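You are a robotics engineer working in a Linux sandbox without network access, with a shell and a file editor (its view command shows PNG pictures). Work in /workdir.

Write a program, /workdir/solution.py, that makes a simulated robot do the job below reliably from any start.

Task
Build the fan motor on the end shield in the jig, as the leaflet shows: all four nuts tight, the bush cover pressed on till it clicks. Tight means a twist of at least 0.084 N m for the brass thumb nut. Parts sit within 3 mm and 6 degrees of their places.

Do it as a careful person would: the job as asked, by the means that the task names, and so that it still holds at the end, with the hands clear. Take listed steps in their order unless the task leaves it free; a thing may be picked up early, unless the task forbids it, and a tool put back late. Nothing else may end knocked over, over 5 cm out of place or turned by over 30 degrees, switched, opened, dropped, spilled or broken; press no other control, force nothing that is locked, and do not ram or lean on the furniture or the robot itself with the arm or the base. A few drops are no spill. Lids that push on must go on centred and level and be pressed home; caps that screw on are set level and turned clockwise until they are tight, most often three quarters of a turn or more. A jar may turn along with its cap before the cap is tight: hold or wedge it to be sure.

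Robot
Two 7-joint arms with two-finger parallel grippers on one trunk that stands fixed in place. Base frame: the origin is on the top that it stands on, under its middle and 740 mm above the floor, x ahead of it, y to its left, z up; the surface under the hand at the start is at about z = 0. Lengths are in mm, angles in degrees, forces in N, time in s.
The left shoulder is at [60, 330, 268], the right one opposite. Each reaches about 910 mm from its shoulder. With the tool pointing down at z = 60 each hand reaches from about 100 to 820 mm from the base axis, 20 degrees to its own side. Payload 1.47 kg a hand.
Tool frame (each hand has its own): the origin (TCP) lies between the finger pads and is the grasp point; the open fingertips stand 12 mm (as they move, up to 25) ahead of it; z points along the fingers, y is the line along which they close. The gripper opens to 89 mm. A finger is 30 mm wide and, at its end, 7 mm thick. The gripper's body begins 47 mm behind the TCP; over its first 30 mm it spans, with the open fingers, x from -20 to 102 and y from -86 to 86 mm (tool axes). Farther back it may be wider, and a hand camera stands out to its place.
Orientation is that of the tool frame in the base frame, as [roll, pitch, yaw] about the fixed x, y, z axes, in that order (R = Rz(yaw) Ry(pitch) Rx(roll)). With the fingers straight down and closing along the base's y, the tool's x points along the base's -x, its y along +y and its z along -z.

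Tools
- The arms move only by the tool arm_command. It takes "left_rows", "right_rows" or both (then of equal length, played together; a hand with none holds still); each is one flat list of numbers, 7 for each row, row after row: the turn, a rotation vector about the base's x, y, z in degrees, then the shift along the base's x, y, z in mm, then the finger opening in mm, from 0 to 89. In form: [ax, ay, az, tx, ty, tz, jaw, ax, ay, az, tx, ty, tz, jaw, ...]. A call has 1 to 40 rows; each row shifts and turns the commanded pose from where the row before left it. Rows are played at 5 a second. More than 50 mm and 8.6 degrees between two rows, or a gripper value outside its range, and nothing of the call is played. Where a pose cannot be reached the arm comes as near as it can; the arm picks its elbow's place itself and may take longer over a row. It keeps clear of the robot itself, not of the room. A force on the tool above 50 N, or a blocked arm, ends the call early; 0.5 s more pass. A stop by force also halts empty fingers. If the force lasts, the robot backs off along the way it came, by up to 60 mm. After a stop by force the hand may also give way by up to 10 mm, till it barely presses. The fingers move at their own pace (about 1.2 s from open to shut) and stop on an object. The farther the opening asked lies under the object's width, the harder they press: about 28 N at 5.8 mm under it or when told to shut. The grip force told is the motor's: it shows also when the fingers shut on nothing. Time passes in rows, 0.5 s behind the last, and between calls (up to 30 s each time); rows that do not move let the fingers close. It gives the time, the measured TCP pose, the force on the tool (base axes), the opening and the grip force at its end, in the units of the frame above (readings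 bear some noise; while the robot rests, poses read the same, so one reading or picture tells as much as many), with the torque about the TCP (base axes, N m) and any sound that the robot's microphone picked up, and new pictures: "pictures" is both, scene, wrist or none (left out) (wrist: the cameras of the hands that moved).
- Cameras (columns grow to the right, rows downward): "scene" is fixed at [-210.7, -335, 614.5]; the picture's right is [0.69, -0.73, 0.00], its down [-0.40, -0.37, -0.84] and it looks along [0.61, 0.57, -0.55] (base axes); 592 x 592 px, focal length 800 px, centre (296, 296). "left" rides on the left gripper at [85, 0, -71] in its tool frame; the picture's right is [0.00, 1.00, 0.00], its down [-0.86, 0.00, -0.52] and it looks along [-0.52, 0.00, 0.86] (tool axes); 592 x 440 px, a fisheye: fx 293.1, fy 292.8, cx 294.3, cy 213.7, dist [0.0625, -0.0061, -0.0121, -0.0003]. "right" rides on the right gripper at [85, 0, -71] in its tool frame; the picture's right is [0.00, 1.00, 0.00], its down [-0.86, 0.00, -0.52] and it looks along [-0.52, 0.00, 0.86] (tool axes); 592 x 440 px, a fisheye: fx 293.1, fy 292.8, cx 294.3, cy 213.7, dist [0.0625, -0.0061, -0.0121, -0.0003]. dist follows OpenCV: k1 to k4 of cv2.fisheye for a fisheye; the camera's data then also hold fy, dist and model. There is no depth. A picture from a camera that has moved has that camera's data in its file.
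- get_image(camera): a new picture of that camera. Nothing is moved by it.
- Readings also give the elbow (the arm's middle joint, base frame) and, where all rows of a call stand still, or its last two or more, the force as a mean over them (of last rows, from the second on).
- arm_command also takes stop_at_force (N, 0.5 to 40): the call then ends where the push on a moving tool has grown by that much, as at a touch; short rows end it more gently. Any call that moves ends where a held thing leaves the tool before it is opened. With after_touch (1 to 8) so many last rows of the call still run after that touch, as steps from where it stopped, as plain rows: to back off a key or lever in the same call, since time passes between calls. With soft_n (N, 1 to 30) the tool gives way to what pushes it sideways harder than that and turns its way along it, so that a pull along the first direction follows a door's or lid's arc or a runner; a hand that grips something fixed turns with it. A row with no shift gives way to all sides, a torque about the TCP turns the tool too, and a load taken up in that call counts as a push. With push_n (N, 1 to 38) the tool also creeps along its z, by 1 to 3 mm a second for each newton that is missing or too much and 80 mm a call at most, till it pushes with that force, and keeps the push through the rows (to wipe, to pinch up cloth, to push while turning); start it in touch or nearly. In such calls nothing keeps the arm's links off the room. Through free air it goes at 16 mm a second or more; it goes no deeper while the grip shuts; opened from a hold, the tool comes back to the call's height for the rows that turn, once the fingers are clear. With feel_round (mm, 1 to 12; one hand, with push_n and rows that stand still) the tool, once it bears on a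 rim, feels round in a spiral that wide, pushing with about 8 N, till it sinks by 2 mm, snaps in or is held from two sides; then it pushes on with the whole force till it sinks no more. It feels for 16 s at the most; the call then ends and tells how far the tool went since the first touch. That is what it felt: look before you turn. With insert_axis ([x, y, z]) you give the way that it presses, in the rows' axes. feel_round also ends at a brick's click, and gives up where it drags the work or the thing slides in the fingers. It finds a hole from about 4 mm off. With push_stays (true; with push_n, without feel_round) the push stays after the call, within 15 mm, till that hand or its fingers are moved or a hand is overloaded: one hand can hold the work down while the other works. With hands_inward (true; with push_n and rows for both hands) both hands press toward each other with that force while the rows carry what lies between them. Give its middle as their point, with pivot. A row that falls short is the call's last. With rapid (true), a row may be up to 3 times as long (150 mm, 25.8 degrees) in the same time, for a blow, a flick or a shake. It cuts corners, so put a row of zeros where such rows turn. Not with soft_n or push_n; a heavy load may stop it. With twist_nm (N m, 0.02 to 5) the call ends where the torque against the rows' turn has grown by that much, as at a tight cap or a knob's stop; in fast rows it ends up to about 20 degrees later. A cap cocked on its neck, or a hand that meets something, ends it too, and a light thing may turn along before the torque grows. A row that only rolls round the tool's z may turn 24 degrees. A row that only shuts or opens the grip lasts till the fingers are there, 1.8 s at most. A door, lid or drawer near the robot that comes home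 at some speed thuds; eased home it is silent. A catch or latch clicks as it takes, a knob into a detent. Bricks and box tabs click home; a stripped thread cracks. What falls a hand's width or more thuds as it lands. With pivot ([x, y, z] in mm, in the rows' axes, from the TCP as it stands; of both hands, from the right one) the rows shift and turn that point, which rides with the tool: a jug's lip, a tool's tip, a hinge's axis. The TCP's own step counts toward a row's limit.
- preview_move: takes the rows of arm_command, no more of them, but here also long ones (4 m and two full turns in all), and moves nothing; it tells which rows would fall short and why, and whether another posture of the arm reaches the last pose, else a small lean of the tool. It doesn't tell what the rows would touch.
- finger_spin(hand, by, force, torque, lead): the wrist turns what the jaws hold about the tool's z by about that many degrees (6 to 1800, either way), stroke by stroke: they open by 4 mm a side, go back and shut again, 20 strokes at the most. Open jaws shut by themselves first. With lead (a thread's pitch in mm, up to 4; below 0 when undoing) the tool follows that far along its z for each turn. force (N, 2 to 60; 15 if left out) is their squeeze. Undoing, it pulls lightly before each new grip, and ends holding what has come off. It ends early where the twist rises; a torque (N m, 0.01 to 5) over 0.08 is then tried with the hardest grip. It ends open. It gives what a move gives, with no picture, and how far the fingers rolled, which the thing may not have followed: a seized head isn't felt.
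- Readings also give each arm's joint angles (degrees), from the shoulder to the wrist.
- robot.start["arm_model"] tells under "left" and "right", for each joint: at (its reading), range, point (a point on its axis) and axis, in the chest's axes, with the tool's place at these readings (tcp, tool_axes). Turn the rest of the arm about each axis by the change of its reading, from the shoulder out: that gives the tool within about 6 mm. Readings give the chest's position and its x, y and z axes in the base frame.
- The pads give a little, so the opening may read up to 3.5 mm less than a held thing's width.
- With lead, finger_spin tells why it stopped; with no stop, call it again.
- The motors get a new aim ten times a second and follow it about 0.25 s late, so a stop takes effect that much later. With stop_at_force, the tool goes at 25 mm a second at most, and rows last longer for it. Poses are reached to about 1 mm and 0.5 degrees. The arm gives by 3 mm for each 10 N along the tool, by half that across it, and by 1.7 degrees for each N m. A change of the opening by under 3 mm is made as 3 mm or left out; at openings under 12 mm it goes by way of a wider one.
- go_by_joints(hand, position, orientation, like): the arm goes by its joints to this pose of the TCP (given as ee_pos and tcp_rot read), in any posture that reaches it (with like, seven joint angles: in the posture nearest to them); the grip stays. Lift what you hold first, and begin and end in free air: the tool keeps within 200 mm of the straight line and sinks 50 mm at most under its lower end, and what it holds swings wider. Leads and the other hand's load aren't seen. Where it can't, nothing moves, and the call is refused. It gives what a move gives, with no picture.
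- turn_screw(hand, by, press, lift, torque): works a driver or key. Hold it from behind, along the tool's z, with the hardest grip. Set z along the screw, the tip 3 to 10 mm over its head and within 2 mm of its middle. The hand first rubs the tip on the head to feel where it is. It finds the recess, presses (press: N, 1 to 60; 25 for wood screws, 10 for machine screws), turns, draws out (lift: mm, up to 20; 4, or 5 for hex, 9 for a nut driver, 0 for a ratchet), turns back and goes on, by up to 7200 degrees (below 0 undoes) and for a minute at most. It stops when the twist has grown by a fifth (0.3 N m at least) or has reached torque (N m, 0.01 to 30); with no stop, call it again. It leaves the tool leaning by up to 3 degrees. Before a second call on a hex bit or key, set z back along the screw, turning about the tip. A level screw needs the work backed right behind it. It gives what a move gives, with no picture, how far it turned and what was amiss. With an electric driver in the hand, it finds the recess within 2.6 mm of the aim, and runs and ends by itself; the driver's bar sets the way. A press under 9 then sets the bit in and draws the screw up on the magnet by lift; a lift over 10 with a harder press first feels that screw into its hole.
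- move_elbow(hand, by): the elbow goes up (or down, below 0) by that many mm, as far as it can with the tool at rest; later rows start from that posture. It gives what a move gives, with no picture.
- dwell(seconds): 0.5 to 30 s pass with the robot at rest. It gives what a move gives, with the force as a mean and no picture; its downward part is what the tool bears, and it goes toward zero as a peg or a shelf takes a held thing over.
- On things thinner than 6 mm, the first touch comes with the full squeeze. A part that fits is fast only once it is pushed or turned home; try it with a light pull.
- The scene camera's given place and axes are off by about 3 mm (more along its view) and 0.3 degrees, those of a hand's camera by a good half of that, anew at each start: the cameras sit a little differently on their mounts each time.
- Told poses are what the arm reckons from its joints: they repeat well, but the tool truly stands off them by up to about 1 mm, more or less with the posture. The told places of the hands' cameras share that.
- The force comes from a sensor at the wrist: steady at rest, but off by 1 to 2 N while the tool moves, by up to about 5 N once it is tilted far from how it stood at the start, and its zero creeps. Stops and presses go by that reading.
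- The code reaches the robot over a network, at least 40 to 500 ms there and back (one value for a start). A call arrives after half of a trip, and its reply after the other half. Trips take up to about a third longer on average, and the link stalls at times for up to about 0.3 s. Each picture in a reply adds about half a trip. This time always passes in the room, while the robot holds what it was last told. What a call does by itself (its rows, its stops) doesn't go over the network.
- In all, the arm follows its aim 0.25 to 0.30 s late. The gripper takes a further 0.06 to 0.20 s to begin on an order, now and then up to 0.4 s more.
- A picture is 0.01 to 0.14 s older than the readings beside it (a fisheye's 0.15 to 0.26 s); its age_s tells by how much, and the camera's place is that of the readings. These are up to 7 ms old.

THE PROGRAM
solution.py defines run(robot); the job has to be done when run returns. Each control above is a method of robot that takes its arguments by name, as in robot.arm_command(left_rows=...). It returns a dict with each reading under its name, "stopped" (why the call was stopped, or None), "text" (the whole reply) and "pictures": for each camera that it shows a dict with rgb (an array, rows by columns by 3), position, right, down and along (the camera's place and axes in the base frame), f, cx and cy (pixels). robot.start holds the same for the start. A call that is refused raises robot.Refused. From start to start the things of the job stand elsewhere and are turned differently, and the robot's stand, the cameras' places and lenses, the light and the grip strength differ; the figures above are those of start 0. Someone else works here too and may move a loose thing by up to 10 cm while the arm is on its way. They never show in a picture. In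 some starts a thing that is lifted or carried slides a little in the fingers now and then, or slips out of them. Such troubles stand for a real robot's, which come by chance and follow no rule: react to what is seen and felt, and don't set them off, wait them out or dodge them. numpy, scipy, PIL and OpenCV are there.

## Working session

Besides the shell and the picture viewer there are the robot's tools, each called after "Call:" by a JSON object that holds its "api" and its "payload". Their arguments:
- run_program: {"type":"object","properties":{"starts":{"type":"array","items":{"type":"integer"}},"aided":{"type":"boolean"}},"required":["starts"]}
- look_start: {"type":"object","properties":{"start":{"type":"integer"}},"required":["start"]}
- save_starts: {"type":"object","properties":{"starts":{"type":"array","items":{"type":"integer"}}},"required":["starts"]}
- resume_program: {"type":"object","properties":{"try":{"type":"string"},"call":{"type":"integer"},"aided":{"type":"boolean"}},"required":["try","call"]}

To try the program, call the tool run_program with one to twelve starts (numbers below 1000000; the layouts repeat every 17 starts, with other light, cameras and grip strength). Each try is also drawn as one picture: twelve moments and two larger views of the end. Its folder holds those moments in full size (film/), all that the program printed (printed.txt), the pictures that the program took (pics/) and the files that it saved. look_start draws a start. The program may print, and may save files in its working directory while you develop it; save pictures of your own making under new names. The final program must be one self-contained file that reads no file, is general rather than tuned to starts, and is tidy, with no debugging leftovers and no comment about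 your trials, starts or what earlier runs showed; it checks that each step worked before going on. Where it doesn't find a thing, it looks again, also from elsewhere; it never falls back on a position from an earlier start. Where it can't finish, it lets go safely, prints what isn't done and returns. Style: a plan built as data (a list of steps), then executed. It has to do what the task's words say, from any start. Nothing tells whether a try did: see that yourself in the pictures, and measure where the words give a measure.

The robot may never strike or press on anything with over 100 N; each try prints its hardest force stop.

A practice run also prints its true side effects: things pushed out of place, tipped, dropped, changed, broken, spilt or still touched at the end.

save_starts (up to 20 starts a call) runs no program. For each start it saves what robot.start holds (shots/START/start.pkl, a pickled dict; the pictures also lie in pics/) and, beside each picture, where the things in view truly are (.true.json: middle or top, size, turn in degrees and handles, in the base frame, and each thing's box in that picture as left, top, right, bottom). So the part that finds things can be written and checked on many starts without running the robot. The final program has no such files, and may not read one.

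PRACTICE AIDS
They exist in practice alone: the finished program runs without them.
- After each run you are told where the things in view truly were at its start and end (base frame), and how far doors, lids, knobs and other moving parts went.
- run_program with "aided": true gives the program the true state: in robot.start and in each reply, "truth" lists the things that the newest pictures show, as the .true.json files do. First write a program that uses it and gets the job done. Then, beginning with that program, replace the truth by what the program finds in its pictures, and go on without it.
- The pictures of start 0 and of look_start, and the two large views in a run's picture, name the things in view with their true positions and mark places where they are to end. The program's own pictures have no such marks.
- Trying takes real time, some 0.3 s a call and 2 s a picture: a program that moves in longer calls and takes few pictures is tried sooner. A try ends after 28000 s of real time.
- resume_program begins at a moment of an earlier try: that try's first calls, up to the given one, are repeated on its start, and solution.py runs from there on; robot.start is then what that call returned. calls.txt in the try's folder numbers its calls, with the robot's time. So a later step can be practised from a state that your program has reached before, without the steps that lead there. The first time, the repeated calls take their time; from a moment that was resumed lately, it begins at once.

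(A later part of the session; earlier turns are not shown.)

```bash
cd /workdir; cat src/c_vision*; cat dev/wrap.py; cat dev/build.sh; cat dev/lg.sh
```

```text
# ---------------------------------------------------------------- pictures

TRIALS = np.random.default_rng(0).normal(size=(3000, 6)) * np.linspace(0, 1.3, 3000)[:, None] ** 0.5


def sample(image, pixels, blend=cv2.INTER_LINEAR):
    pixels = np.atleast_2d(pixels).astype(np.float32)
    grid = pixels.reshape(len(pixels), -1, 2)
    values = cv2.remap(image, grid, None, blend, borderMode=cv2.BORDER_REPLICATE)
    return values.reshape(pixels.shape[:-1] + image.shape[2:])


def tone(rgb):
    """Brightness, redness and blueness, all as logarithms."""
    logs = np.log(np.maximum(rgb, 0) + 6)
    return np.stack([logs.mean(-1), logs[..., 0] - logs[..., 1], logs[..., 2] - logs[..., 1]], -1)


class View:
    """A hand camera's picture, and where it was taken from."""

    def __init__(self, picture, tool, width, mount):
        self.rgb = cv2.GaussianBlur(picture["rgb"].astype(np.float32), (0, 0), 0.7)
        self.focal = np.array([picture["f"], picture["fy"]])
        self.middle = np.array([picture["cx"], picture["cy"]])
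        self.lens = np.polynomial.Polynomial([0, 1, *np.c_[np.zeros(4), picture["dist"]].ravel()])
        self.tool, self.width = tool, width
        self.pose = tool @ mount
        self.eye = self.pose[:3, 3]
        self.hand = Body(hand_shape(round(width)), tool)
        self.slopes = [cv2.Sobel(self.rgb, -1, *order, scale=1 / 8) for order in ((1, 0), (0, 1))]

    def project(self, points):
        local = apply(inv(self.pose), points)
        off_axis = np.minimum(np.arctan2(norm(local[..., :2], axis=-1), local[..., 2]), 1.3)
        return self.middle + self.focal * unit(local[..., :2]) * self.lens(off_axis)[..., None]

    def locate(self, pixels, height):
        """Where the rays of these pixels come down to that height."""
        flat = (pixels - self.middle) / self.focal
        angles = np.linspace(0, 1.3, 200)
        off_axis = np.interp(norm(flat, axis=-1, keepdims=True), self.lens(angles), angles)
        ray = np.concatenate([unit(flat) * np.sin(off_axis), np.cos(off_axis)], -1) @ self.pose[:3, :3].T
        return self.eye + ray * (height - self.eye[2]) / np.minimum(ray[..., 2:], -0.05)

    def shows(self, points, blockers=(), margin=1.5):
        pixels = self.project(points)
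        shown = (pixels > 3).all(-1) & (pixels < np.array(self.rgb.shape[1::-1]) - 4).all(-1)
        shown &= norm((pixels - self.middle) / self.focal, axis=-1) < 1.12
        for blocker in blockers:
            shown[shown] = ~blocker.hides(points[shown], self.eye, margin)
        return shown

    @cached_property
    def ground(self):
        """The point of the bench behind every other pixel."""
        rows, columns = np.mgrid[:self.rgb.shape[0]:2, :self.rgb.shape[1]:2]
        return self.locate(np.dstack([columns, rows]) + 0.5, 0)

    def open_ground(self, known):
        """Marks the pixels that show the bench, or something on it other than the known bodies."""
        shown = self.shows(self.ground, [self.hand, *known], 3) & (norm(self.ground - self.eye, axis=-1) < 750)
        return cv2.resize(shown.astype(np.float32), self.rgb.shape[1::-1], interpolation=cv2.INTER_NEAREST)

    def mat_tone(self, ground):
        near = (ground[::2, ::2] > 0) & (norm(self.ground - self.tool[:3, 3] * (1, 1, 0), axis=-1) < 250)
        if near.sum() < 200:
            raise Trouble("the bench is not in view")
        return np.median(tone(self.rgb[::2, ::2][near]), axis=0)

    def edges_near(self, pixels, normals, reach):
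        """How strong an edge runs across each normal, in half pixels from -reach to reach."""
        spots = pixels[:, None] + np.arange(-reach, reach + 0.1, 0.5)[:, None] * normals[:, None]
        across, down = (sample(slope, spots, cv2.INTER_CUBIC) for slope in self.slopes)
        x, y = normals.T[..., None, None]
        return np.maximum(norm(across * x + down * y, axis=-1) - 0.5 * norm(down * x - across * y, axis=-1), 0)

    def fit(self, body, spread, blockers=(), axes=np.eye(4)):
        """Lays a body's edges on those of the picture. The spread tells how far it may be off along
        and about the axes. Returns the body where it is seen, and the share of its edges found."""
        about = axes.copy()
        about[:3, 3] = body.middle
        spread, state, share = np.array(spread, float), np.zeros(6), 0

        def guess():
            return body.moved(about @ frame(*np.reshape(state * spread, (2, 3))) @ inv(about))

        for reach in (None, 2.5, 2, 1.5, 1.5):
            points, tangents = guess().outline(self.eye)
            shown = self.shows(points, blockers)
            if shown.sum() < 12:
                return body, 0
            points, tangents = points[shown], tangents[shown]
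            pixels = self.project(points)
            normals = unit(self.project(points + 0.1 * tangents) - pixels)[:, ::-1] * (-1, 1)
            pull = np.stack([10 * ((self.project(points + 0.1 * axis) - pixels) * normals).sum(1)
                             for axis in about[:3, :3].T], 1)
            effect = np.c_[pull, np.radians(np.cross(apply(inv(about), points), pull))] * spread
            if reach is None:
                state = self.rough_fit(pixels, normals, effect)
                continue
            offset, trust = self.nearest_edges(pixels, normals, reach)
            step = np.zeros(6)
            for _ in range(6):
                miss = offset - effect @ step
                weight = 3 * trust / (1 + (miss / (0.35 * reach)) ** 2) ** 2
                step += np.linalg.solve(effect.T * weight @ effect + np.eye(6),
                                        effect.T @ (weight * miss) - state - step)
            state = state + step
            share = np.mean(trust * (abs(offset - effect @ step) < 0.8))
        return guess(), share

    def rough_fit(self, pixels, normals, effect):
        reach = int(np.clip(3 * norm(effect, axis=1).max(), 3, 30))
        strength = self.edges_near(pixels, normals, reach)
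        strength = (strength / (cv2.dilate(strength, np.ones((1, 9))) + 2)) ** 2
        places = np.clip(np.rint(2 * (TRIALS @ effect.T + reach)).astype(int), 0, 4 * reach)
        votes = strength[np.arange(len(pixels)), places].mean(1)
        return TRIALS[np.argmax(votes - 0.005 * (TRIALS ** 2 * effect.any(0)).sum(1))]

    def nearest_edges(self, pixels, normals, reach):
        strength = self.edges_near(pixels, normals, reach + 0.5)
        before, here, after = strength[:, :-2], strength[:, 1:-1], strength[:, 2:]
        offsets = np.arange(-reach, reach + 0.1, 0.5)
        peaks = here * (here >= before) * (here > after)
        best = np.arange(len(pixels)), np.argmax(peaks * np.exp(-(offsets / reach) ** 2), axis=1)
        between = 0.25 * (before - after)[best] / np.minimum((before + after - 2 * here)[best], -1e-6)
        return offsets[best[1]] + np.clip(between, -0.25, 0.25), peaks[best] ** 2 / (peaks[best] ** 2 + 9)


class Search:
    """What a picture shows on the bench besides the known bodies."""

    def __init__(self, view, known):
        self.view = view
        self.ground = view.open_ground(known)
        self.mat = view.mat_tone(self.ground)
        bright, red, blue = np.moveaxis(tone(cv2.GaussianBlur(view.rgb, (0, 0), 0.6)) - self.mat, -1, 0)
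        other = (np.hypot(red, blue) > 0.125) | (bright < -0.85) | (bright > 0.55)
        other = cv2.morphologyEx((other * self.ground).astype(np.uint8), cv2.MORPH_CLOSE, np.ones((2, 2)))
        outlines = cv2.findContours(other, cv2.RETR_EXTERNAL, cv2.CHAIN_APPROX_NONE)[0]
        self.things = cv2.drawContours(other, outlines, -1, 1, cv2.FILLED) * self.ground

    def blobs(self):
        """The middle and the half width, in pixels, of each thick spot."""
        depth = cv2.GaussianBlur(cv2.distanceTransform(self.things.astype(np.uint8), cv2.DIST_L2, 5), (0, 0), 1)
        while depth.max() > 1.6:
            row, column = np.unravel_index(depth.argmax(), depth.shape)
            yield np.array([column, row]), depth[row, column]
            cv2.circle(depth, (int(column), int(row)), int(1.4 * depth[row, column] + 2), 0, cv2.FILLED)

    def match(self, body, slack):
        """Slides a body's picture by up to slack pixels. Returns how well its top covers a thing with
        nothing round it, the body at that place, and the tone that it covers. Sides are left out, as
        they mirror the mat."""
        solids = [apply(body.pose, wireframe((solid,))) for solid in body.shape]
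        pixels = self.view.project(np.vstack(solids))
        corner = np.floor(pixels.min(0)).astype(int) - 6
        size = np.ceil(pixels.max(0)).astype(int) + 7 - corner
        top, whole = np.zeros((2, *size[::-1]), np.float32)
        for points in solids:
            pixels = np.rint(self.view.project(points) - corner).astype(np.int32)
            high = points[:, 2] >= points[:, 2].max() - min(0.55 * np.ptp(points[:, 2]), 9)
            cv2.fillConvexPoly(top, cv2.convexHull(pixels[high]), 1)
            cv2.fillConvexPoly(whole, cv2.convexHull(pixels), 1)
        halo = cv2.dilate(whole, np.ones((9, 9))) - cv2.dilate(whole, np.ones((3, 3)))

        def cut(image, start, extent):
            return cv2.warpAffine(image, np.c_[np.eye(2), -start], tuple(map(int, extent)), flags=cv2.INTER_NEAREST)

        (covered, spilt), (seen, seen_round) = (
            [cv2.matchTemplate(cut(image, corner - slack, size + 2 * slack), mask, cv2.TM_CCORR) / mask.sum()
             for mask in (top, halo)] for image in (self.things, self.ground))
        scores = covered / np.maximum(seen, 0.3) ** 0.7 - spilt / np.maximum(seen_round, 0.3)
        shift = np.array(np.unravel_index(scores.argmax(), scores.shape)[::-1]) - slack
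        weight = top * cut(self.things, corner + shift, size) + 1e-6
        colour = np.tensordot(weight, cut(self.view.rgb, corner + shift, size), 2) / weight.sum()
        middle = body.middle
        place = self.view.locate(self.view.project(middle) + shift, middle[2])
        return scores.max(), body.moved(frame(place - middle)), tone(colour) - self.mat

    def likeness(self, thing, slack):
        score, thing, colour = self.match(thing, slack)
        return score * tone_likeness(colour, thing.part), thing

    def sees(self, thing):
        """The share of a thing that this picture shows."""
        return sample(self.ground, self.view.project(thing.points)).mean()

    def misses(self, thing):
        return self.sees(thing) > 0.85 and self.match(thing, 6)[0] < 0.15

    def guesses(self, parts, known):
        """For each blob that is no known thing and each part that it may be, where that part would be."""
        view = self.view
        for pixel, half_width in self.blobs():
            if any(thing.hides(view.locate(pixel, 0), view.eye, 3) for thing in known):
                continue
            patch = cv2.getRectSubPix(view.rgb, (int(1.5 * half_width) + 1,) * 2, pixel.astype(float))
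            colour = tone(patch.mean((0, 1))) - self.mat
            size = half_width * norm(view.locate(pixel, 15) - view.eye) / view.focal[0]
            for part in parts:
                expected = np.sort(np.ptp(wireframe(part.shape[:1]), axis=0)[:2])[0] / 2
                if not 0.45 < size / expected < 2.2 or tone_likeness(colour, part) < 0.1:
                    continue
                for ways in part.resting():
                    tries = [self.likeness(self.placed(thing, pixel), 2 + int(half_width / 2)) for thing in ways]
                    chosen = []
                    for score, thing in sorted(tries, key=itemgetter(0), reverse=True):
                        if score > 0.25 and all(turn_between(thing.pose, other) > 25 for other in chosen):
                            chosen.append(thing.pose)
                            yield view.fit(thing, (2.5, 2.5, 0, 0, 0, 5), [view.hand])
                        if len(chosen) == (5 if part is ROTOR else 1):
                            break

    def placed(self, body, pixel):
        """The body with the top of its first solid at that pixel."""
        points = apply(body.pose, wireframe(body.shape[:1]))
        top = np.append(points[:, :2].mean(0), points[:, 2].max())
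        return body.moved(frame(self.view.locate(pixel, top[2]) - top))


def tone_likeness(colour, part):
    return 1 / (1 + norm((colour - part.tone) / (1.1, 0.2, 0.22)) ** 4)


def identify(searches, wanted, known=()):
    """The new things that agree best with all these pictures, for as many wanted parts as are seen."""
    ranked = []
    for search in searches:
        for thing, share in search.guesses(dict.fromkeys(wanted), known):
            witnesses = [other for other in searches if other is search or other.sees(thing) > 0.85]
            score = np.average([other.likeness(thing, 3)[0] for other in witnesses],
                               weights=[norm(other.view.eye - thing.middle) ** -2 for other in witnesses])
            usual = thing.part is ROTOR or thing.upright != (thing.part is NUT)
            nearness = 1 - norm(search.view.eye - thing.middle) / 3000
            ranked.append((score * (0.25 + share) * nearness * (1 if usual else 0.8), thing))
    wanted, found = list(wanted), []
    for score, thing in sorted(ranked, key=itemgetter(0), reverse=True):
        clear = all(min(other.distance(thing.middle), thing.distance(other.middle)) > 3 for other in (*known, *found))
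        if score > 0.3 and thing.part in wanted and clear:
            wanted.remove(thing.part)
            found.append(thing)
    return found


def find_jig(views):
    """The jig's pose: the motor's axis, with x toward the capacitor's pocket."""
    fits = [(0, None)]
    for view in views:
        search = Search(view, [Body(ROBOT, np.eye(4))])
        for pixel, half_width in search.blobs():
            if not 40 < half_width * norm(view.locate(pixel, 20) - view.eye) / view.focal[0] < 90:
                continue
            jigs = [Body(JIG[:1], frame(turn=(0, 0, yaw))) for yaw in range(0, 90, 6)]
            score, jig, _ = max((search.match(search.placed(jig, pixel), 15) for jig in jigs), key=itemgetter(0))
            for yaw in range(0, 360, 90) if score > 0.5 else ():
                pose = jig.pose @ frame((10, 0, 0), (0, 0, yaw)) @ frame((-10, 0, 0))
                body, share = view.fit(Body(JIG + REAR_SHIELD, pose), (5, 5, 0, 0, 0, 3), [view.hand])
                fits.append((share * search.sees(body), body.pose))
    share, pose = max(fits, key=itemgetter(0))
    return pose if share > 0.4 else None


def find_leaflet(views, jig):
    """The pose of the middle of the leaflet's lower edge, where its pale sheet meets the mat."""
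    sheet = [(0.5 * z, y, z) for z in (3, 8) for y in range(-203, 204, 29)]
    sheet += [(0.5 * z, y, z) for z in (5, 15, 25) for y in (-205, 205)]
    mat = [(-4, y, 0) for y in range(-203, 204, 29)] + [(x, y, 0) for x in (0, 5, 10) for y in (-218, 218)]
    maps = []
    for view in views:
        search = Search(view, [Body(ROBOT, np.eye(4)), Body(JIG + RACK + WALLS, jig)])
        bright, red, _ = np.moveaxis(tone(view.rgb) - search.mat, -1, 0)
        pale = np.clip(np.minimum(bright / 0.4, red / 0.15), 0, 1) * 2 - 1
        maps.append(np.dstack([pale * search.ground, search.ground]).astype(np.float32))
    pose, score = jig, 0
    for grid in ((range(120, 290, 5), range(-200, 201, 40), range(-14, 15, 2)),
                 (range(-6, 7, 2), range(-80, 81, 4), range(-2, 3))):
        poses = [pose @ frame((x, y, 0), (0, 0, yaw)) for x, y, yaw in product(*grid)]
        points = np.array([apply(option, sheet + mat) for option in poses])
        votes = sum(sample(image, view.project(points)) for view, image in zip(views, maps))
        scores = (votes[..., 0] / (votes[..., 1] + 0.3) * np.repeat([1, -1], [len(sheet), len(mat)])).mean(1)
        pose, score = poses[scores.argmax()], scores.max()
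    return pose if score > 0.4 else None


def examine(view, thing, expected):
    """Tries each way in which a thing may rest about there on a close picture, and favours the expected one.
    Returns the thing as it is seen, and how well."""
    def refined(guess, favour):
        for spread in (3, 1):
            guess, share = view.fit(guess, (spread, spread, 0, 0, 0, 2 * spread), [view.hand])
        return guess, favour * share * (shading(view, guess) if thing.part is NUT and share else 1)

    pixel = view.project(thing.middle)
    others = [thing, *(way.moved(frame(view.locate(pixel, way.middle[2]) - way.middle))
                       for ways in thing.part.resting() for way in ways)]
    tries = [refined(expected, 1.1), *(refined(other, 1) for other in others if not expected.on_post)]
    return max(tries, key=itemgetter(1))


def shading(view, nut):
    """How well the bright spots on a nut are those that face up; its other faces mirror the dark mat."""
    pixels = view.project(nut.points)
    pixels = np.dstack(np.meshgrid(*np.linspace(pixels.min(0), pixels.max(0), 30).T)).reshape(-1, 2)
    rays = view.locate(pixels, 0) - view.eye
    enter, leave = nut.shape[0].crossing(apply(inv(nut.pose), view.eye), rays @ nut.pose[:3, :3], -0.5)
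    points = (view.eye + rays * enter[:, None])[enter < leave]
    upward = nut.distance(points + (0, 0, 0.05)) - nut.distance(points)
    return np.corrcoef(upward, tone(sample(view.rgb, pixels[enter < leave]))[:, 0])[0, 1]


def shows_open_end(view, nut):
    """Whether the nut has its hole in the end that is taken for its top."""
    nut, _ = view.fit(nut, (0.7, 0.7, 0, 0, 0, 2), [view.hand])
    x, y = np.mgrid[-4.5:4.6:0.5, -4.5:4.6:0.5].reshape(2, -1)
    x, y = x[np.hypot(x, y) < 4.6], y[np.hypot(x, y) < 4.6]
    bright = tone(sample(view.rgb, view.project(apply(nut.pose, np.c_[x, y, 0 * x + nut.part.height]))))[:, 0]
    global DEPTH; DEPTH = np.median(bright) - np.percentile(bright[np.hypot(x, y) < 2.6], 15), np.percentile(bright[np.hypot(x, y) < 2.6], 90) - np.median(bright)
    return DEPTH[0] > 0.2


# ======== development wrapper ========
import pickle as _pk, hashlib as _hl, time as _tm, traceback as _tb
np.set_printoptions(precision=1, suppress=True, linewidth=250)
_LOG = open('log.txt', 'w'); _META = open('meta.pkl', 'wb'); _T0 = _tm.time()
_N = {'bronze bush':BUSH,'wound stator':STATOR,'cage rotor':ROTOR,'blue spacer':SPACER,'front end shield':FRONT_SHIELD,'white shaft collar':COLLAR,'box capacitor':CAPACITOR,'brass thumb nut':NUT,'black bush cover':COVER,'felt oil ring':FELT,'red fibre washer':WASHER}
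class _S: n = 0; truth = None; job = None; clock = 0; tag = ''; step = -1
def log(*a): print(*a, file=_LOG, flush=True)
def _save(**k): _pk.dump(k, _META); _META.flush()
def _d(t): return f'{t.part.name}@{t.middle} ax{t.pose[:3,2].round(2).tolist()} yaw{bearing(t.pose[:3,0]):.0f}'
def _true(t):
    c = [x for x in _S.truth or [] if _N.get(x['name']) is t.part]
    return min(c, key=lambda x: norm(x['centre'] - t.middle)) if c else None
def _ts(t):
    x = _true(t); return '' if not x else f"TRUE {x['centre']} yaw {x['yaw']} tilt {x['tilt']} z {x['foot_top_z']}"
def _aside(o, h):
    b = np.array([60, 330 if h == 'left' else -330, 0]); w = o[h+'_ee_pos'] + Rotation.from_euler('xyz', o[h+'_tcp_rot'], degrees=True).apply((0, 0, -247))
    return np.cross(unit((w - b) * (1, 1, 0)), o[h+'_elbow'] - b)[2]
class _Proxy:
    def __init__(s, r): s.r = r; s.start = r.start; s.Refused = r.Refused
    def __getattr__(s, name):
        def call(**kw):
            try: o = getattr(s.r, name)(**kw)
            except s.Refused as e: log('  REFUSED', name, e); raise
            finally: _S.n += 1
            h = kw.get('hand') or ('left' if 'left_rows' in kw else 'right'); rows = kw.get(h + '_rows', [])
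            ex = [l[:230] for l in o['text'].split('\n') if not l.startswith(('left_', 'right_', 'chest', 'clock', 'left joints', 'right joints', 'truth'))]
            ex = ['TOUCH' if 'as was asked' in l else l for l in ex]
            if name == 'preview_move':
                if 'every row' not in o['text']: log('  .', _S.n, 'preview', h[0], ex)
                return o
            if o.get('pictures'): _S.truth = o.get('truth')
            _S.clock = o['clock']; opt = {k: v for k, v in kw.items() if 'rows' not in k and k not in ('hand', 'like', 'orientation', 'position')}
            log('  .', _S.n, f"{o['clock']:.0f}s", h[0], name if name != 'arm_command' else f'{len(rows)//7}r j{rows[-1]:.0f}', *(f'{k[:7]}={v}' for k, v in opt.items()), np.array(o[h+'_ee_pos']), 'F', np.array(o[h+'_contact_force']), 'w', o[h+'_width'], o[h+'_finger_force'], 'e%.0f/%.0f' % (o[h+'_joint angles'][2], _aside(o, h)), *ex)
            return o
        return call
def _trace(cls, name, before=None, after=None):
    f = getattr(cls, name)
    def g(*a, **k):
        old = _S.tag
        if cls is Job and name != 'check_load': _S.tag = name
        try:
            if before: before(*a, **k)
            r = f(*a, **k)
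            if after: after(r, *a, **k)
            return r
        finally: _S.tag = old
    setattr(cls, name, g)
def _state(job):
    b = job.bench
    return b and dict(jig=b.motor.pose, leaflet=b.room[-1].pose, room_jig=b.room[len(ROBOT)].pose, loose=[(t.part.name, t.pose, t.ends_known) for t in b.loose], step=len(PLAN) - len(b.unfitted), mounts=[a.mount for a in job.arms], homes=[a.home for a in job.arms], jaws=[a.jaw for a in job.arms])
def _shot(r, arm):
    _save(kind='shot', n=_S.n, tag=_S.tag, md5=_hl.md5(r[0]['rgb'].tobytes()).hexdigest(), cam={k: v for k, v in r[0].items() if k != 'rgb'}, tool=r[1], w=r[2], mount=arm.mount, hand=arm.name, truth=_S.truth, state=_state(_S.job), load=arm.hold and (arm.hold.load.part.name, arm.hold.load.pose, arm.hold.width))
_trace(Arm, 'shoot', after=_shot)
def _init(r, job, robot): _S.job = job
_trace(Job, '__init__', after=_init)
def _fit(job, step):
    st = _state(job); log(f"STEP {st['step']} {step.part.name} call {_S.n} t {_S.clock:.0f} real {_tm.time()-_T0:.0f}"); _save(kind='step', n=_S.n, state=st)
_trace(Job, 'fit', before=_fit)
_trace(Job, 'survey', after=lambda r, job, *a: log('SURVEY jig', job.bench.motor.pose[:3, 3], round(bearing(job.bench.motor.pose[:3, 0]), 1), 'missing', [p.name for p in job.bench.missing()]))
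_trace(Job, 'find'); _trace(Job, 'fetch'); _trace(Job, 'set_down')
_trace(Job, 'take', before=lambda job, t, m: log(' TAKE', m.arm.name[0], 'use' if m.hold.useful else 'SHIFT', _d(t), m.arm.stance(m.grasp).round(), '>', m.arm.stance(m.release).round()))
_trace(Bench, 'inspect', after=lambda r, b, v, t: log(' INSPECT', _d(t), '->', r and _d(r), 'score %.2f' % _S.score, _ts(r or t)))
def _cl(job, arm): _S.before = arm.hold.load
_trace(Job, 'check_load', before=_cl, after=lambda r, job, arm, *a: arm.hold and log(' LOAD shift', arm.hold.load.middle - _S.before.middle, 'lean %.1f' % arm.hold.upright_lean, _d(arm.load), _ts(arm.load)))
_trace(Job, 'insert', after=lambda r, job, arm, rel, step: log(' INSERTED height %.1f' % job.height(arm, step), 'off', apply(inv(job.bench.motor.pose), arm.load.pose[:3, 3]) - step.seat))
def _vf(r, view, body, *a, **k):
    if _S.tag in ('insert', 'set_down') or _S.tag == 'survey' and a[0][2] == 2: log('   fit', getattr(getattr(body, 'part', None), 'name', len(body.shape)), 'share %.2f' % r[1], r[0].middle - body.middle, 'turn %.1f' % turn_between(r[0].pose, body.pose))
_ex = examine
def examine(*a):
    r = _ex(*a); _S.score = r[1]; return r
_trace(Arm, 'calibrate', after=lambda r, arm, *a: log('CAL', arm.name, arm.mount[:3, 3] - CAMERA[:3, 3]))
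_trace(View, 'fit', after=_vf)
def _after(r, job, step):
    if AIDED_CHECK and _S.truth is not None:
        arm = max(job.arms, key=lambda a: stride(a.pose, a.home)); _S.tag = 'after'; arm.look()
        log(' AFTER', step.part.name, apply(job.bench.motor.pose, step.seat), _ts(Thing(step.part.shape, job.bench.motor.pose @ frame(step.seat), step.part)))
_trace(Job, 'fit', after=_after)
def _err(name):
    f = getattr(Job, name)
    def g(*a):
        try: return f(*a)
        except BaseException as e: log(' TROUBLE', name, e); raise
    setattr(Job, name, g)
_err('fit'); _err('recover'); _err('survey')
_soe = shows_open_end
def shows_open_end(view, nut):
    r = _soe(view, nut); x = _true(nut)
    t = None if not x else x['tilt'] > 90 if nut.upright else bool(heading(x['yaw']) @ nut.pose[:3, 2] > 0)
    log(' OPEN_END', r, 'true', t, 'depth %.2f %.2f' % DEPTH); _save(kind='nut', n=_S.n, pose=nut.pose, said=r, true=t)
    return t if NUT_TRUTH and t is not None else r
_run = run
def run(robot):
    try: _run(_Proxy(robot))
    except BaseException:
        log(_tb.format_exc()); print(_tb.format_exc()[-300:])
    log(f'END t {_S.clock:.0f} real {_tm.time()-_T0:.0f}')
#!/bin/bash
# build.sh [final | flags...]
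cd /workdir; python3 - "$@" <<'PY'
import sys,glob
s='\n\n\n'.join(open(f).read().strip('\n') for f in sorted(glob.glob('src/*.py')))+'\n'
if sys.argv[1:]!=['final']:
    s+='\nAIDED_CHECK=NUT_TRUTH=False\n'+open('dev/wrap.py').read()
    for a in sys.argv[1:]: s+=(open(a).read() if a.endswith('.py') else a)+'\n'
compile(s,'solution.py','exec'); open('solution.py','w').write(s); print(len(s.split('\n')),'lines')
PY
#!/bin/bash
# lg.sh run start from to [brief]
f=$(ls -d /workdir/runs/$1_start$2)/log.txt
awk -v a=$3 -v b=$4 '/^STEP/{s=$2} s>=a&&s<=b' $f | grep -v "preview" | { [ -n "$5" ] && grep -E -v "^  \. " || grep -E -v "^  \. .*e-?[0-9]+/-?[0-9]+$|^   fit .* \[ *-?0\. +-?0\. +-?0\.\] turn 0.0" ; } | sed 's/the [a-z]* tool went since the first touch//; s/stopped in row [0-9]* ([a-z]* hand)//; s/; the commanded pose is now the measured one//; s/it sank and bears again, or is held from two sides/SANK/; s/ax\[-\?0.0, -\?0.0, 1.0\]/up/g; s/<run_path>.Trouble: //' | cut -c1-${W:-185}
```

```bash
cd /workdir; grep preview runs/015_start6/log.txt | cut -c1-420 | sed -n '1,3p;8,12p;20,24p' ; grep -c preview runs/015_start6/log.txt; grep -h preview runs/015_start15/log.txt | cut -c1-400 | head -3; grep -n -A14 "TAKE.*felt" runs/015_start0/log.txt | cut -c1-150 | head -20; cat dev/dry.py
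```

```text
  . 345 preview r ['right hand would fall short: row 12, 13, 14, 15, 16, 17, 18, 19, 20, 21, 22, 23, 24 (row 12: the arm would meet the other arm; short by 7.0 mm and 5.0 degrees; no clear posture reaches the last pose from here; it does with the too']
  . 401 preview r ['right hand would fall short: row 12, 13, 14, 15, 16, 17, 18, 19, 20, 21, 22, 23, 24 (row 12: the arm would meet the other arm; short by 9.0 mm and 6.0 degrees; no clear posture reaches the last pose from here; it does with the too']
  . 402 preview r ['right hand would fall short: row 11, 12, 13, 14, 15, 16, 17, 18, 19, 20, 21, 22, 23, 24 (row 11: the arm would meet the other arm; short by 19.0 mm and 12.0 degrees; no clear posture reaches the last pose from here; it does with t']
  . 417 preview r ['right hand would fall short: row 7, 8, 9, 10, 11, 12, 13, 14, 15, 16, 17, 18, 19, 20, 21, 22, 23, 24, 25, 26, 27, 28, 29, 30, 31, 32, 33, 34, 35, 36, 37, 38, 39, 40 (row 7: the arm would meet the other arm; short by 1.0 mm and 3.0']
  . 419 preview r ['right hand would fall short: row 7, 8, 9, 10, 11, 12, 13, 14, 15, 16, 17, 18, 19, 20, 21, 22, 23, 24, 25, 26, 27, 28, 29, 30, 31, 32, 33, 34, 35, 36, 37, 38, 39, 40 (row 7: the arm would meet the other arm; short by 1.0 mm and 3.0']
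  . 421 preview r ['right hand would fall short: row 23, 24, 26, 27, 28, 29, 30, 31, 32 (row 23: the arm would meet the other arm; short by 4.0 mm and 0.0 degrees; no clear posture reaches the last pose from here; it does with the tool turned by [12.']
  . 423 preview r ['right hand would fall short: row 7, 8, 9, 10, 11, 12, 13, 14, 15, 16, 17, 18, 19, 20, 21, 22, 23, 24, 25, 26, 27, 28, 29, 30, 31, 32, 33, 34, 35, 36, 37, 38, 39, 40 (row 7: the arm would meet the other arm; short by 1.0 mm and 3.0']
  . 425 preview r ['right hand would fall short: row 7, 8, 9, 10, 11, 12, 13, 14, 15, 16, 17, 18, 19, 20, 21, 22, 23, 24, 25, 26, 27, 28, 29, 30, 31, 32, 33, 34, 35, 36, 37, 38, 39, 40 (row 7: the arm would meet the other arm; short by 1.0 mm and 3.0']
  . 455 preview r ['right hand would fall short: row 2, 3, 4, 5, 6, 7, 8, 9, 10, 11, 12, 13, 14, 15, 16, 17, 18, 19, 20, 21, 22, 23, 24 (row 2: the arm would meet the other arm; short by 0.0 mm and 3.0 degrees; no clear posture reaches the last pose ']
  . 457 preview r ['right hand would fall short: row 7, 8, 9, 10, 11, 12, 13, 14, 15, 16, 17, 18, 19, 20, 21, 22, 23, 24, 25, 26, 27, 28, 29, 30, 31, 32, 33, 34, 35, 36, 37, 38, 39, 40 (row 7: the arm would meet the other arm; short by 4.0 mm and 2.0']
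  . 459 preview r ['right hand would fall short: row 7, 8, 9, 10, 11, 12, 13, 14, 15, 16, 17, 18, 19, 20, 21, 22, 23, 24, 25, 26, 27, 28, 29, 30, 31, 32, 33, 34, 35, 36, 37, 38, 39, 40 (row 7: the arm would meet the other arm; short by 4.0 mm and 2.0']
  . 461 preview r ['right hand would fall short: row 7, 8, 9, 10, 11, 12, 13, 14, 15, 16, 17, 18, 19, 20, 21, 22, 23, 24, 25 (row 7: the arm would meet the other arm; short by 4.0 mm and 2.0 degrees; another posture of the arm reaches the last pose)']
  . 463 preview r ['right hand would fall short: row 7, 8, 9, 10, 11, 12, 13, 14, 15, 16, 17, 18, 19, 20, 21, 22, 23, 24, 25 (row 7: the arm would meet the other arm; short by 4.0 mm and 2.0 degrees; another posture of the arm reaches the last pose)']
126
  . 39 preview r ['right hand would fall short: row 12 (row 12: the arm would meet the other arm; short by 0.0 mm and 8.0 degrees; no clear posture reaches the last pose from here; it does with the tool turned by [4.0, 14.0, 0.0] degrees about the b']
  . 40 preview r ['right hand would fall short: row 22, 23, 24, 25 (row 22: the arm would meet the other arm; short by 6.0 mm and 0.0 degrees; no clear posture reaches the last pose from here; it does with the tool turned by [4.0, 14.0, 0.0] degrees']
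  . 41 preview r ['right hand would fall short: row 12 (row 12: the arm would meet the other arm; short by 0.0 mm and 8.0 degrees; no clear posture reaches the last pose from here; it does with the tool turned by [4.0, 14.0, 0.0] degrees about the b']
119: TAKE l use felt ring@[419.6 484.7  22.9] ax[0.0, 0.0, 1.0] yaw-0 [ 23. 391.  44. -83.  -0.] > [-15. 249.  53.  15.   0.]
120-  . 126 267s l 1r j39 [420.2 485.   80.6] F [ 0.2  0.4 -0.3] w 38.7 0.0 e-5/-0
121-  . 127 270s l 10r j39 stop_at=5 [419.3 484.8  44.8] F [ 0.2  0.2 -0.5] w 38.7 0.1 e-5/-3
122-  . 128 271s l 1r j26 [419.5 484.9  45.3] F [0.2 0.4 0.2] w 24.8 2.5 e-5/-2
123-  . 129 273s l 5r j26 [419.3 484.7  80.9] F [ 0.3  0.3 -0.5] w 24.8 3.1 e-5/0
124-  . 131 277s l 9r j26 [275.7 264.  139.3] F [ 0.1  0.4 -0.7] w 24.8 2.8 e24/-92
125-  . 132 278s l 2r j26 picture=wrist [276.2 264.1 139.5] F [ 0.3  0.6 -0.4] w 24.8 2.5 e23/-91
126-   fit felt ring share 0.55 [-0.2  0.   0. ] turn 0.0
127-   fit felt ring share 0.55 [-2.2 -0.3 -2.3] turn 1.6
128- LOAD shift [-0.2 -0.  -0. ] lean 0.0 felt ring@[276.2 264.2 117.2] ax[-0.0, -0.0, 1.0] yaw-90 TRUE [277.0, 264.0, 117.0] yaw -30.0 tilt 3 z [113.
129-   fit 20 share 0.71 [ 0.1 -0.2  0. ] turn 0.0
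130-  . 133 280s l 1r j26 [300.2 264.2 139.5] F [ 0.   0.5 -0.9] w 24.8 2.7 e24/-83
131-  . 134 284s l 15r j26 stop_at=4 [300.  263.7  68. ] F [ 0.3  0.3 -0.1] w 24.8 2.9 e28/-62
132-  . 135 287s l 12r j26 stop_at=4 [299.5 264.2  53.7] F [ 0.1  0.3 -0.2] w 24.8 3.1 e29/-55 stopped in row 12 (left hand): the held thing left the 
133-  . 136 289s l 3r j26 stop_at=4 [300.6 264.1  52.9] F [ 0.1  0.3 -0.4] w 24.8 2.7 e29/-55 TOUCH
--
657: TAKE l use felt ring@[419.3 539.7  22.9] ax[0.0, 0.0, 1.0] yaw-0 [ 30. 416.  44. -75.   0.] > [-15. 249. 113.  15.   0.]
658-  . 671 1810s l 2r j39 [419.6 539.9  81. ] F [ 0.7  0.9 -0.2] w 38.7 0.0 e-34/-14
659-  . 672 1813s l 10r j39 stop_at=5 [419.1 539.7  43.6] F [ 0.6  0.9 -0.1] w 38.7 0.1 e-36/-37
660-  . 673 1815s l 1r j26 [419.  539.6  43.6] F [0.6 0.8 0. ] w 26.0 0.5 e-36/-37
import sys; exec(open('/workdir/dev/T.py').read())
class Fake:
    Refused=Exception
    def __init__(s):
        s.P={'left':hand_pose((321,260,340),-15),'right':hand_pose((321,-260,340),15)}; s.w={'left':88,'right':88}; s.n=0; s.start=s.reply()
    def reply(s):
        o={'stopped':None,'text':''}
        for h,T in s.P.items():
            o[h+'_ee_pos']=T[:3,3]; o[h+'_tcp_rot']=Rotation.from_matrix(T[:3,:3]).as_euler('xyz',degrees=True); o[h+'_width']=s.w[h]; o[h+'_joint angles']=[0]*7; o[h+'_contact_force']=[0,0,0]; o[h+'_elbow']=np.array([60,330 if h=='left' else -330,500])
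        return o
    def arm_command(s,left_rows=None,right_rows=None,**k):
        h='left' if left_rows else 'right'; R=np.reshape(left_rows or right_rows,(-1,7)); assert len(R)<=40
        for r in R:
            assert norm(r[:3])<8.6 and norm(r[3:6])<50
            T=s.P[h].copy(); T[:3,:3]=frame(turn=r[:3])[:3,:3]@T[:3,:3]; T[:3,3]+=r[3:6]; s.P[h]=T; s.n+=1
        s.w[h]=max(R[-1,6],s.held); return s.reply()
    held=0
    def preview_move(s,**k): return {'text':'ok'}
def dry(L):
    r=Fake(); job=Job(r); j=TR.jig(L); J=frame((*j[:2],0),(0,0,j[2]))
    b=job.bench=Bench(job.arms,J,leaflet_true(L),[s.part for s in PLAN])
    b.loose+=[t for t in tthings(TR.things(L)) if not t.on_post]
    b.loose=[t.settled() if not t.on_post else t for t in b.loose]
    if b.missing(): print('missing',[p.name for p in b.missing()])
    for a in job.arms:
        a.home=next(p for p in [a.pose_at(az*a.side,260,340) for az in range(60,-46,-15)] if b.admits(p,88,40)); job.park(a)
    out=[f'L{L} homes %d %d'%tuple(a.stance(a.home)[0] for a in job.arms)]
    Arm.look=lambda s:None; b.inspect=lambda v,t:t; job.check_load=lambda a:None
    global shows_open_end
    shows_open_end=lambda v,n: FLIP and n.lying
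    take=job.take
    def tk(t,m):
        r.held=m.hold.width; ok=take(t,m); g=m.arm.stance(m.grasp); e=m.arm.stance(m.release)
        if ok and (V or not(m.hold.useful and (t.upright or t.part is NUT))): out.append(f"{t.part.name[:5]} {m.arm.name[0]} {'use' if m.hold.useful else 'SHIFT'} {g.round().astype(int).tolist()}>{e.round().astype(int).tolist()}")
        return ok
    job.take=tk
    t0=time.process_time()
    for st in PLAN:
        try:
            if not any(t.part is st.part for t in b.loose): raise Trouble('none')
            m=job.fetch(st); a=m.arm
            job.travel(a,b.lookout(m.release,a.hold)); a.follow([raised(m.release,a.pose[2,3]-m.release[2,3]),m.release]); a.let_go(st.slack); b.build(st); job.withdraw(a)
        except Trouble as e:
            out.append(f'!! {st.part.name}: {e}'); b.build(st)
            for a in job.arms: a.hold=None; r.P[a.name]=a.home; a.read(r.reply())
    print(('\n   ' if V else ' | ').join(out),'| cpu %.0f rows %d'%(time.process_time()-t0,r.n),flush=True)
V=int(os.environ.get('V',0)); FLIP=bool(int(os.environ.get('FLIP',0)))
for L in map(int,sys.argv[1:]): dry(L)
```

```bash
cd /workdir; grep -h "finger_spin" runs/015_start0/log.txt | cut -c1-420 | head -6; grep -h INSERTED runs/015_start{0,2,9}/log.txt | awk '{printf "%s ", $3} END{print ""}'; ls runs/015_start0; tail -5 runs/015_start0/printed.txt
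```

```text
  . 353 748s l finger_spin by=1800 lead=0.7 torque=0.12 [277.4 241.9 116.3] F [ 0.8  0.3 -0.5] w 20.0 0.1 e-51/189 fingers rolled: 1130.0 strokes: 7
  . 354 809s l finger_spin by=1800 lead=0.7 torque=0.12 [278.1 241.3 114.3] F [ 0.5  0.5 -0.6] w 20.0 0.0 e-52/189 fingers rolled: 900.0 strokes: 6
  . 355 833s l finger_spin by=1800 lead=0.7 torque=0.12 [277.9 241.4 113.9] F [ 0.7  0.6 -0.3] w 20.0 0.1 e-26/83 fingers rolled: 108.0 strokes: 3 stopped: the twist at the wrist rose to the torque asked for
  . 451 1060s l finger_spin by=1800 lead=0.7 torque=0.12 [324.9 287.3 117.7] F [ 0.8  0.7 -0.4] w 20.0 0.1 e-48/139 fingers rolled: 1110.0 strokes: 7
  . 452 1121s l finger_spin by=1800 lead=0.7 torque=0.12 [324.6 287.  115.3] F [0.8 0.6 0. ] w 20.0 0.1 e-47/133 fingers rolled: 900.0 strokes: 6
  . 453 1154s l finger_spin by=1800 lead=0.7 torque=0.12 [323.6 286.9 115.1] F [ 0.7  0.6 -0.2] w 20.0 0.1 e-12/28 fingers rolled: 182.0 strokes: 4 stopped: the twist at the wrist rose to the torque asked for
0.2 -1.8 -1.4 0.6 0.5 1.8 -0.5 -0.4 2.5 2.6 3.9 4.1 -2.5 -2.1 1.3 -0.5 2.0 -2.3 -2.4 0.2 -0.2 2.0 -1.5 -0.2 4.5 2.8 2.0 3.9 -1.9 -2.4 0.9 -0.5 -0.2 -0.5 -3.7 1.8 -0.3 2.9 -1.3 -0.0 3.9 3.4 4.3 5.2 -0.5 -4.0 1.3 -0.6 
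calls.txt
film
film.png
log.txt
meta.pkl
pics
printed.txt
solution.py
```

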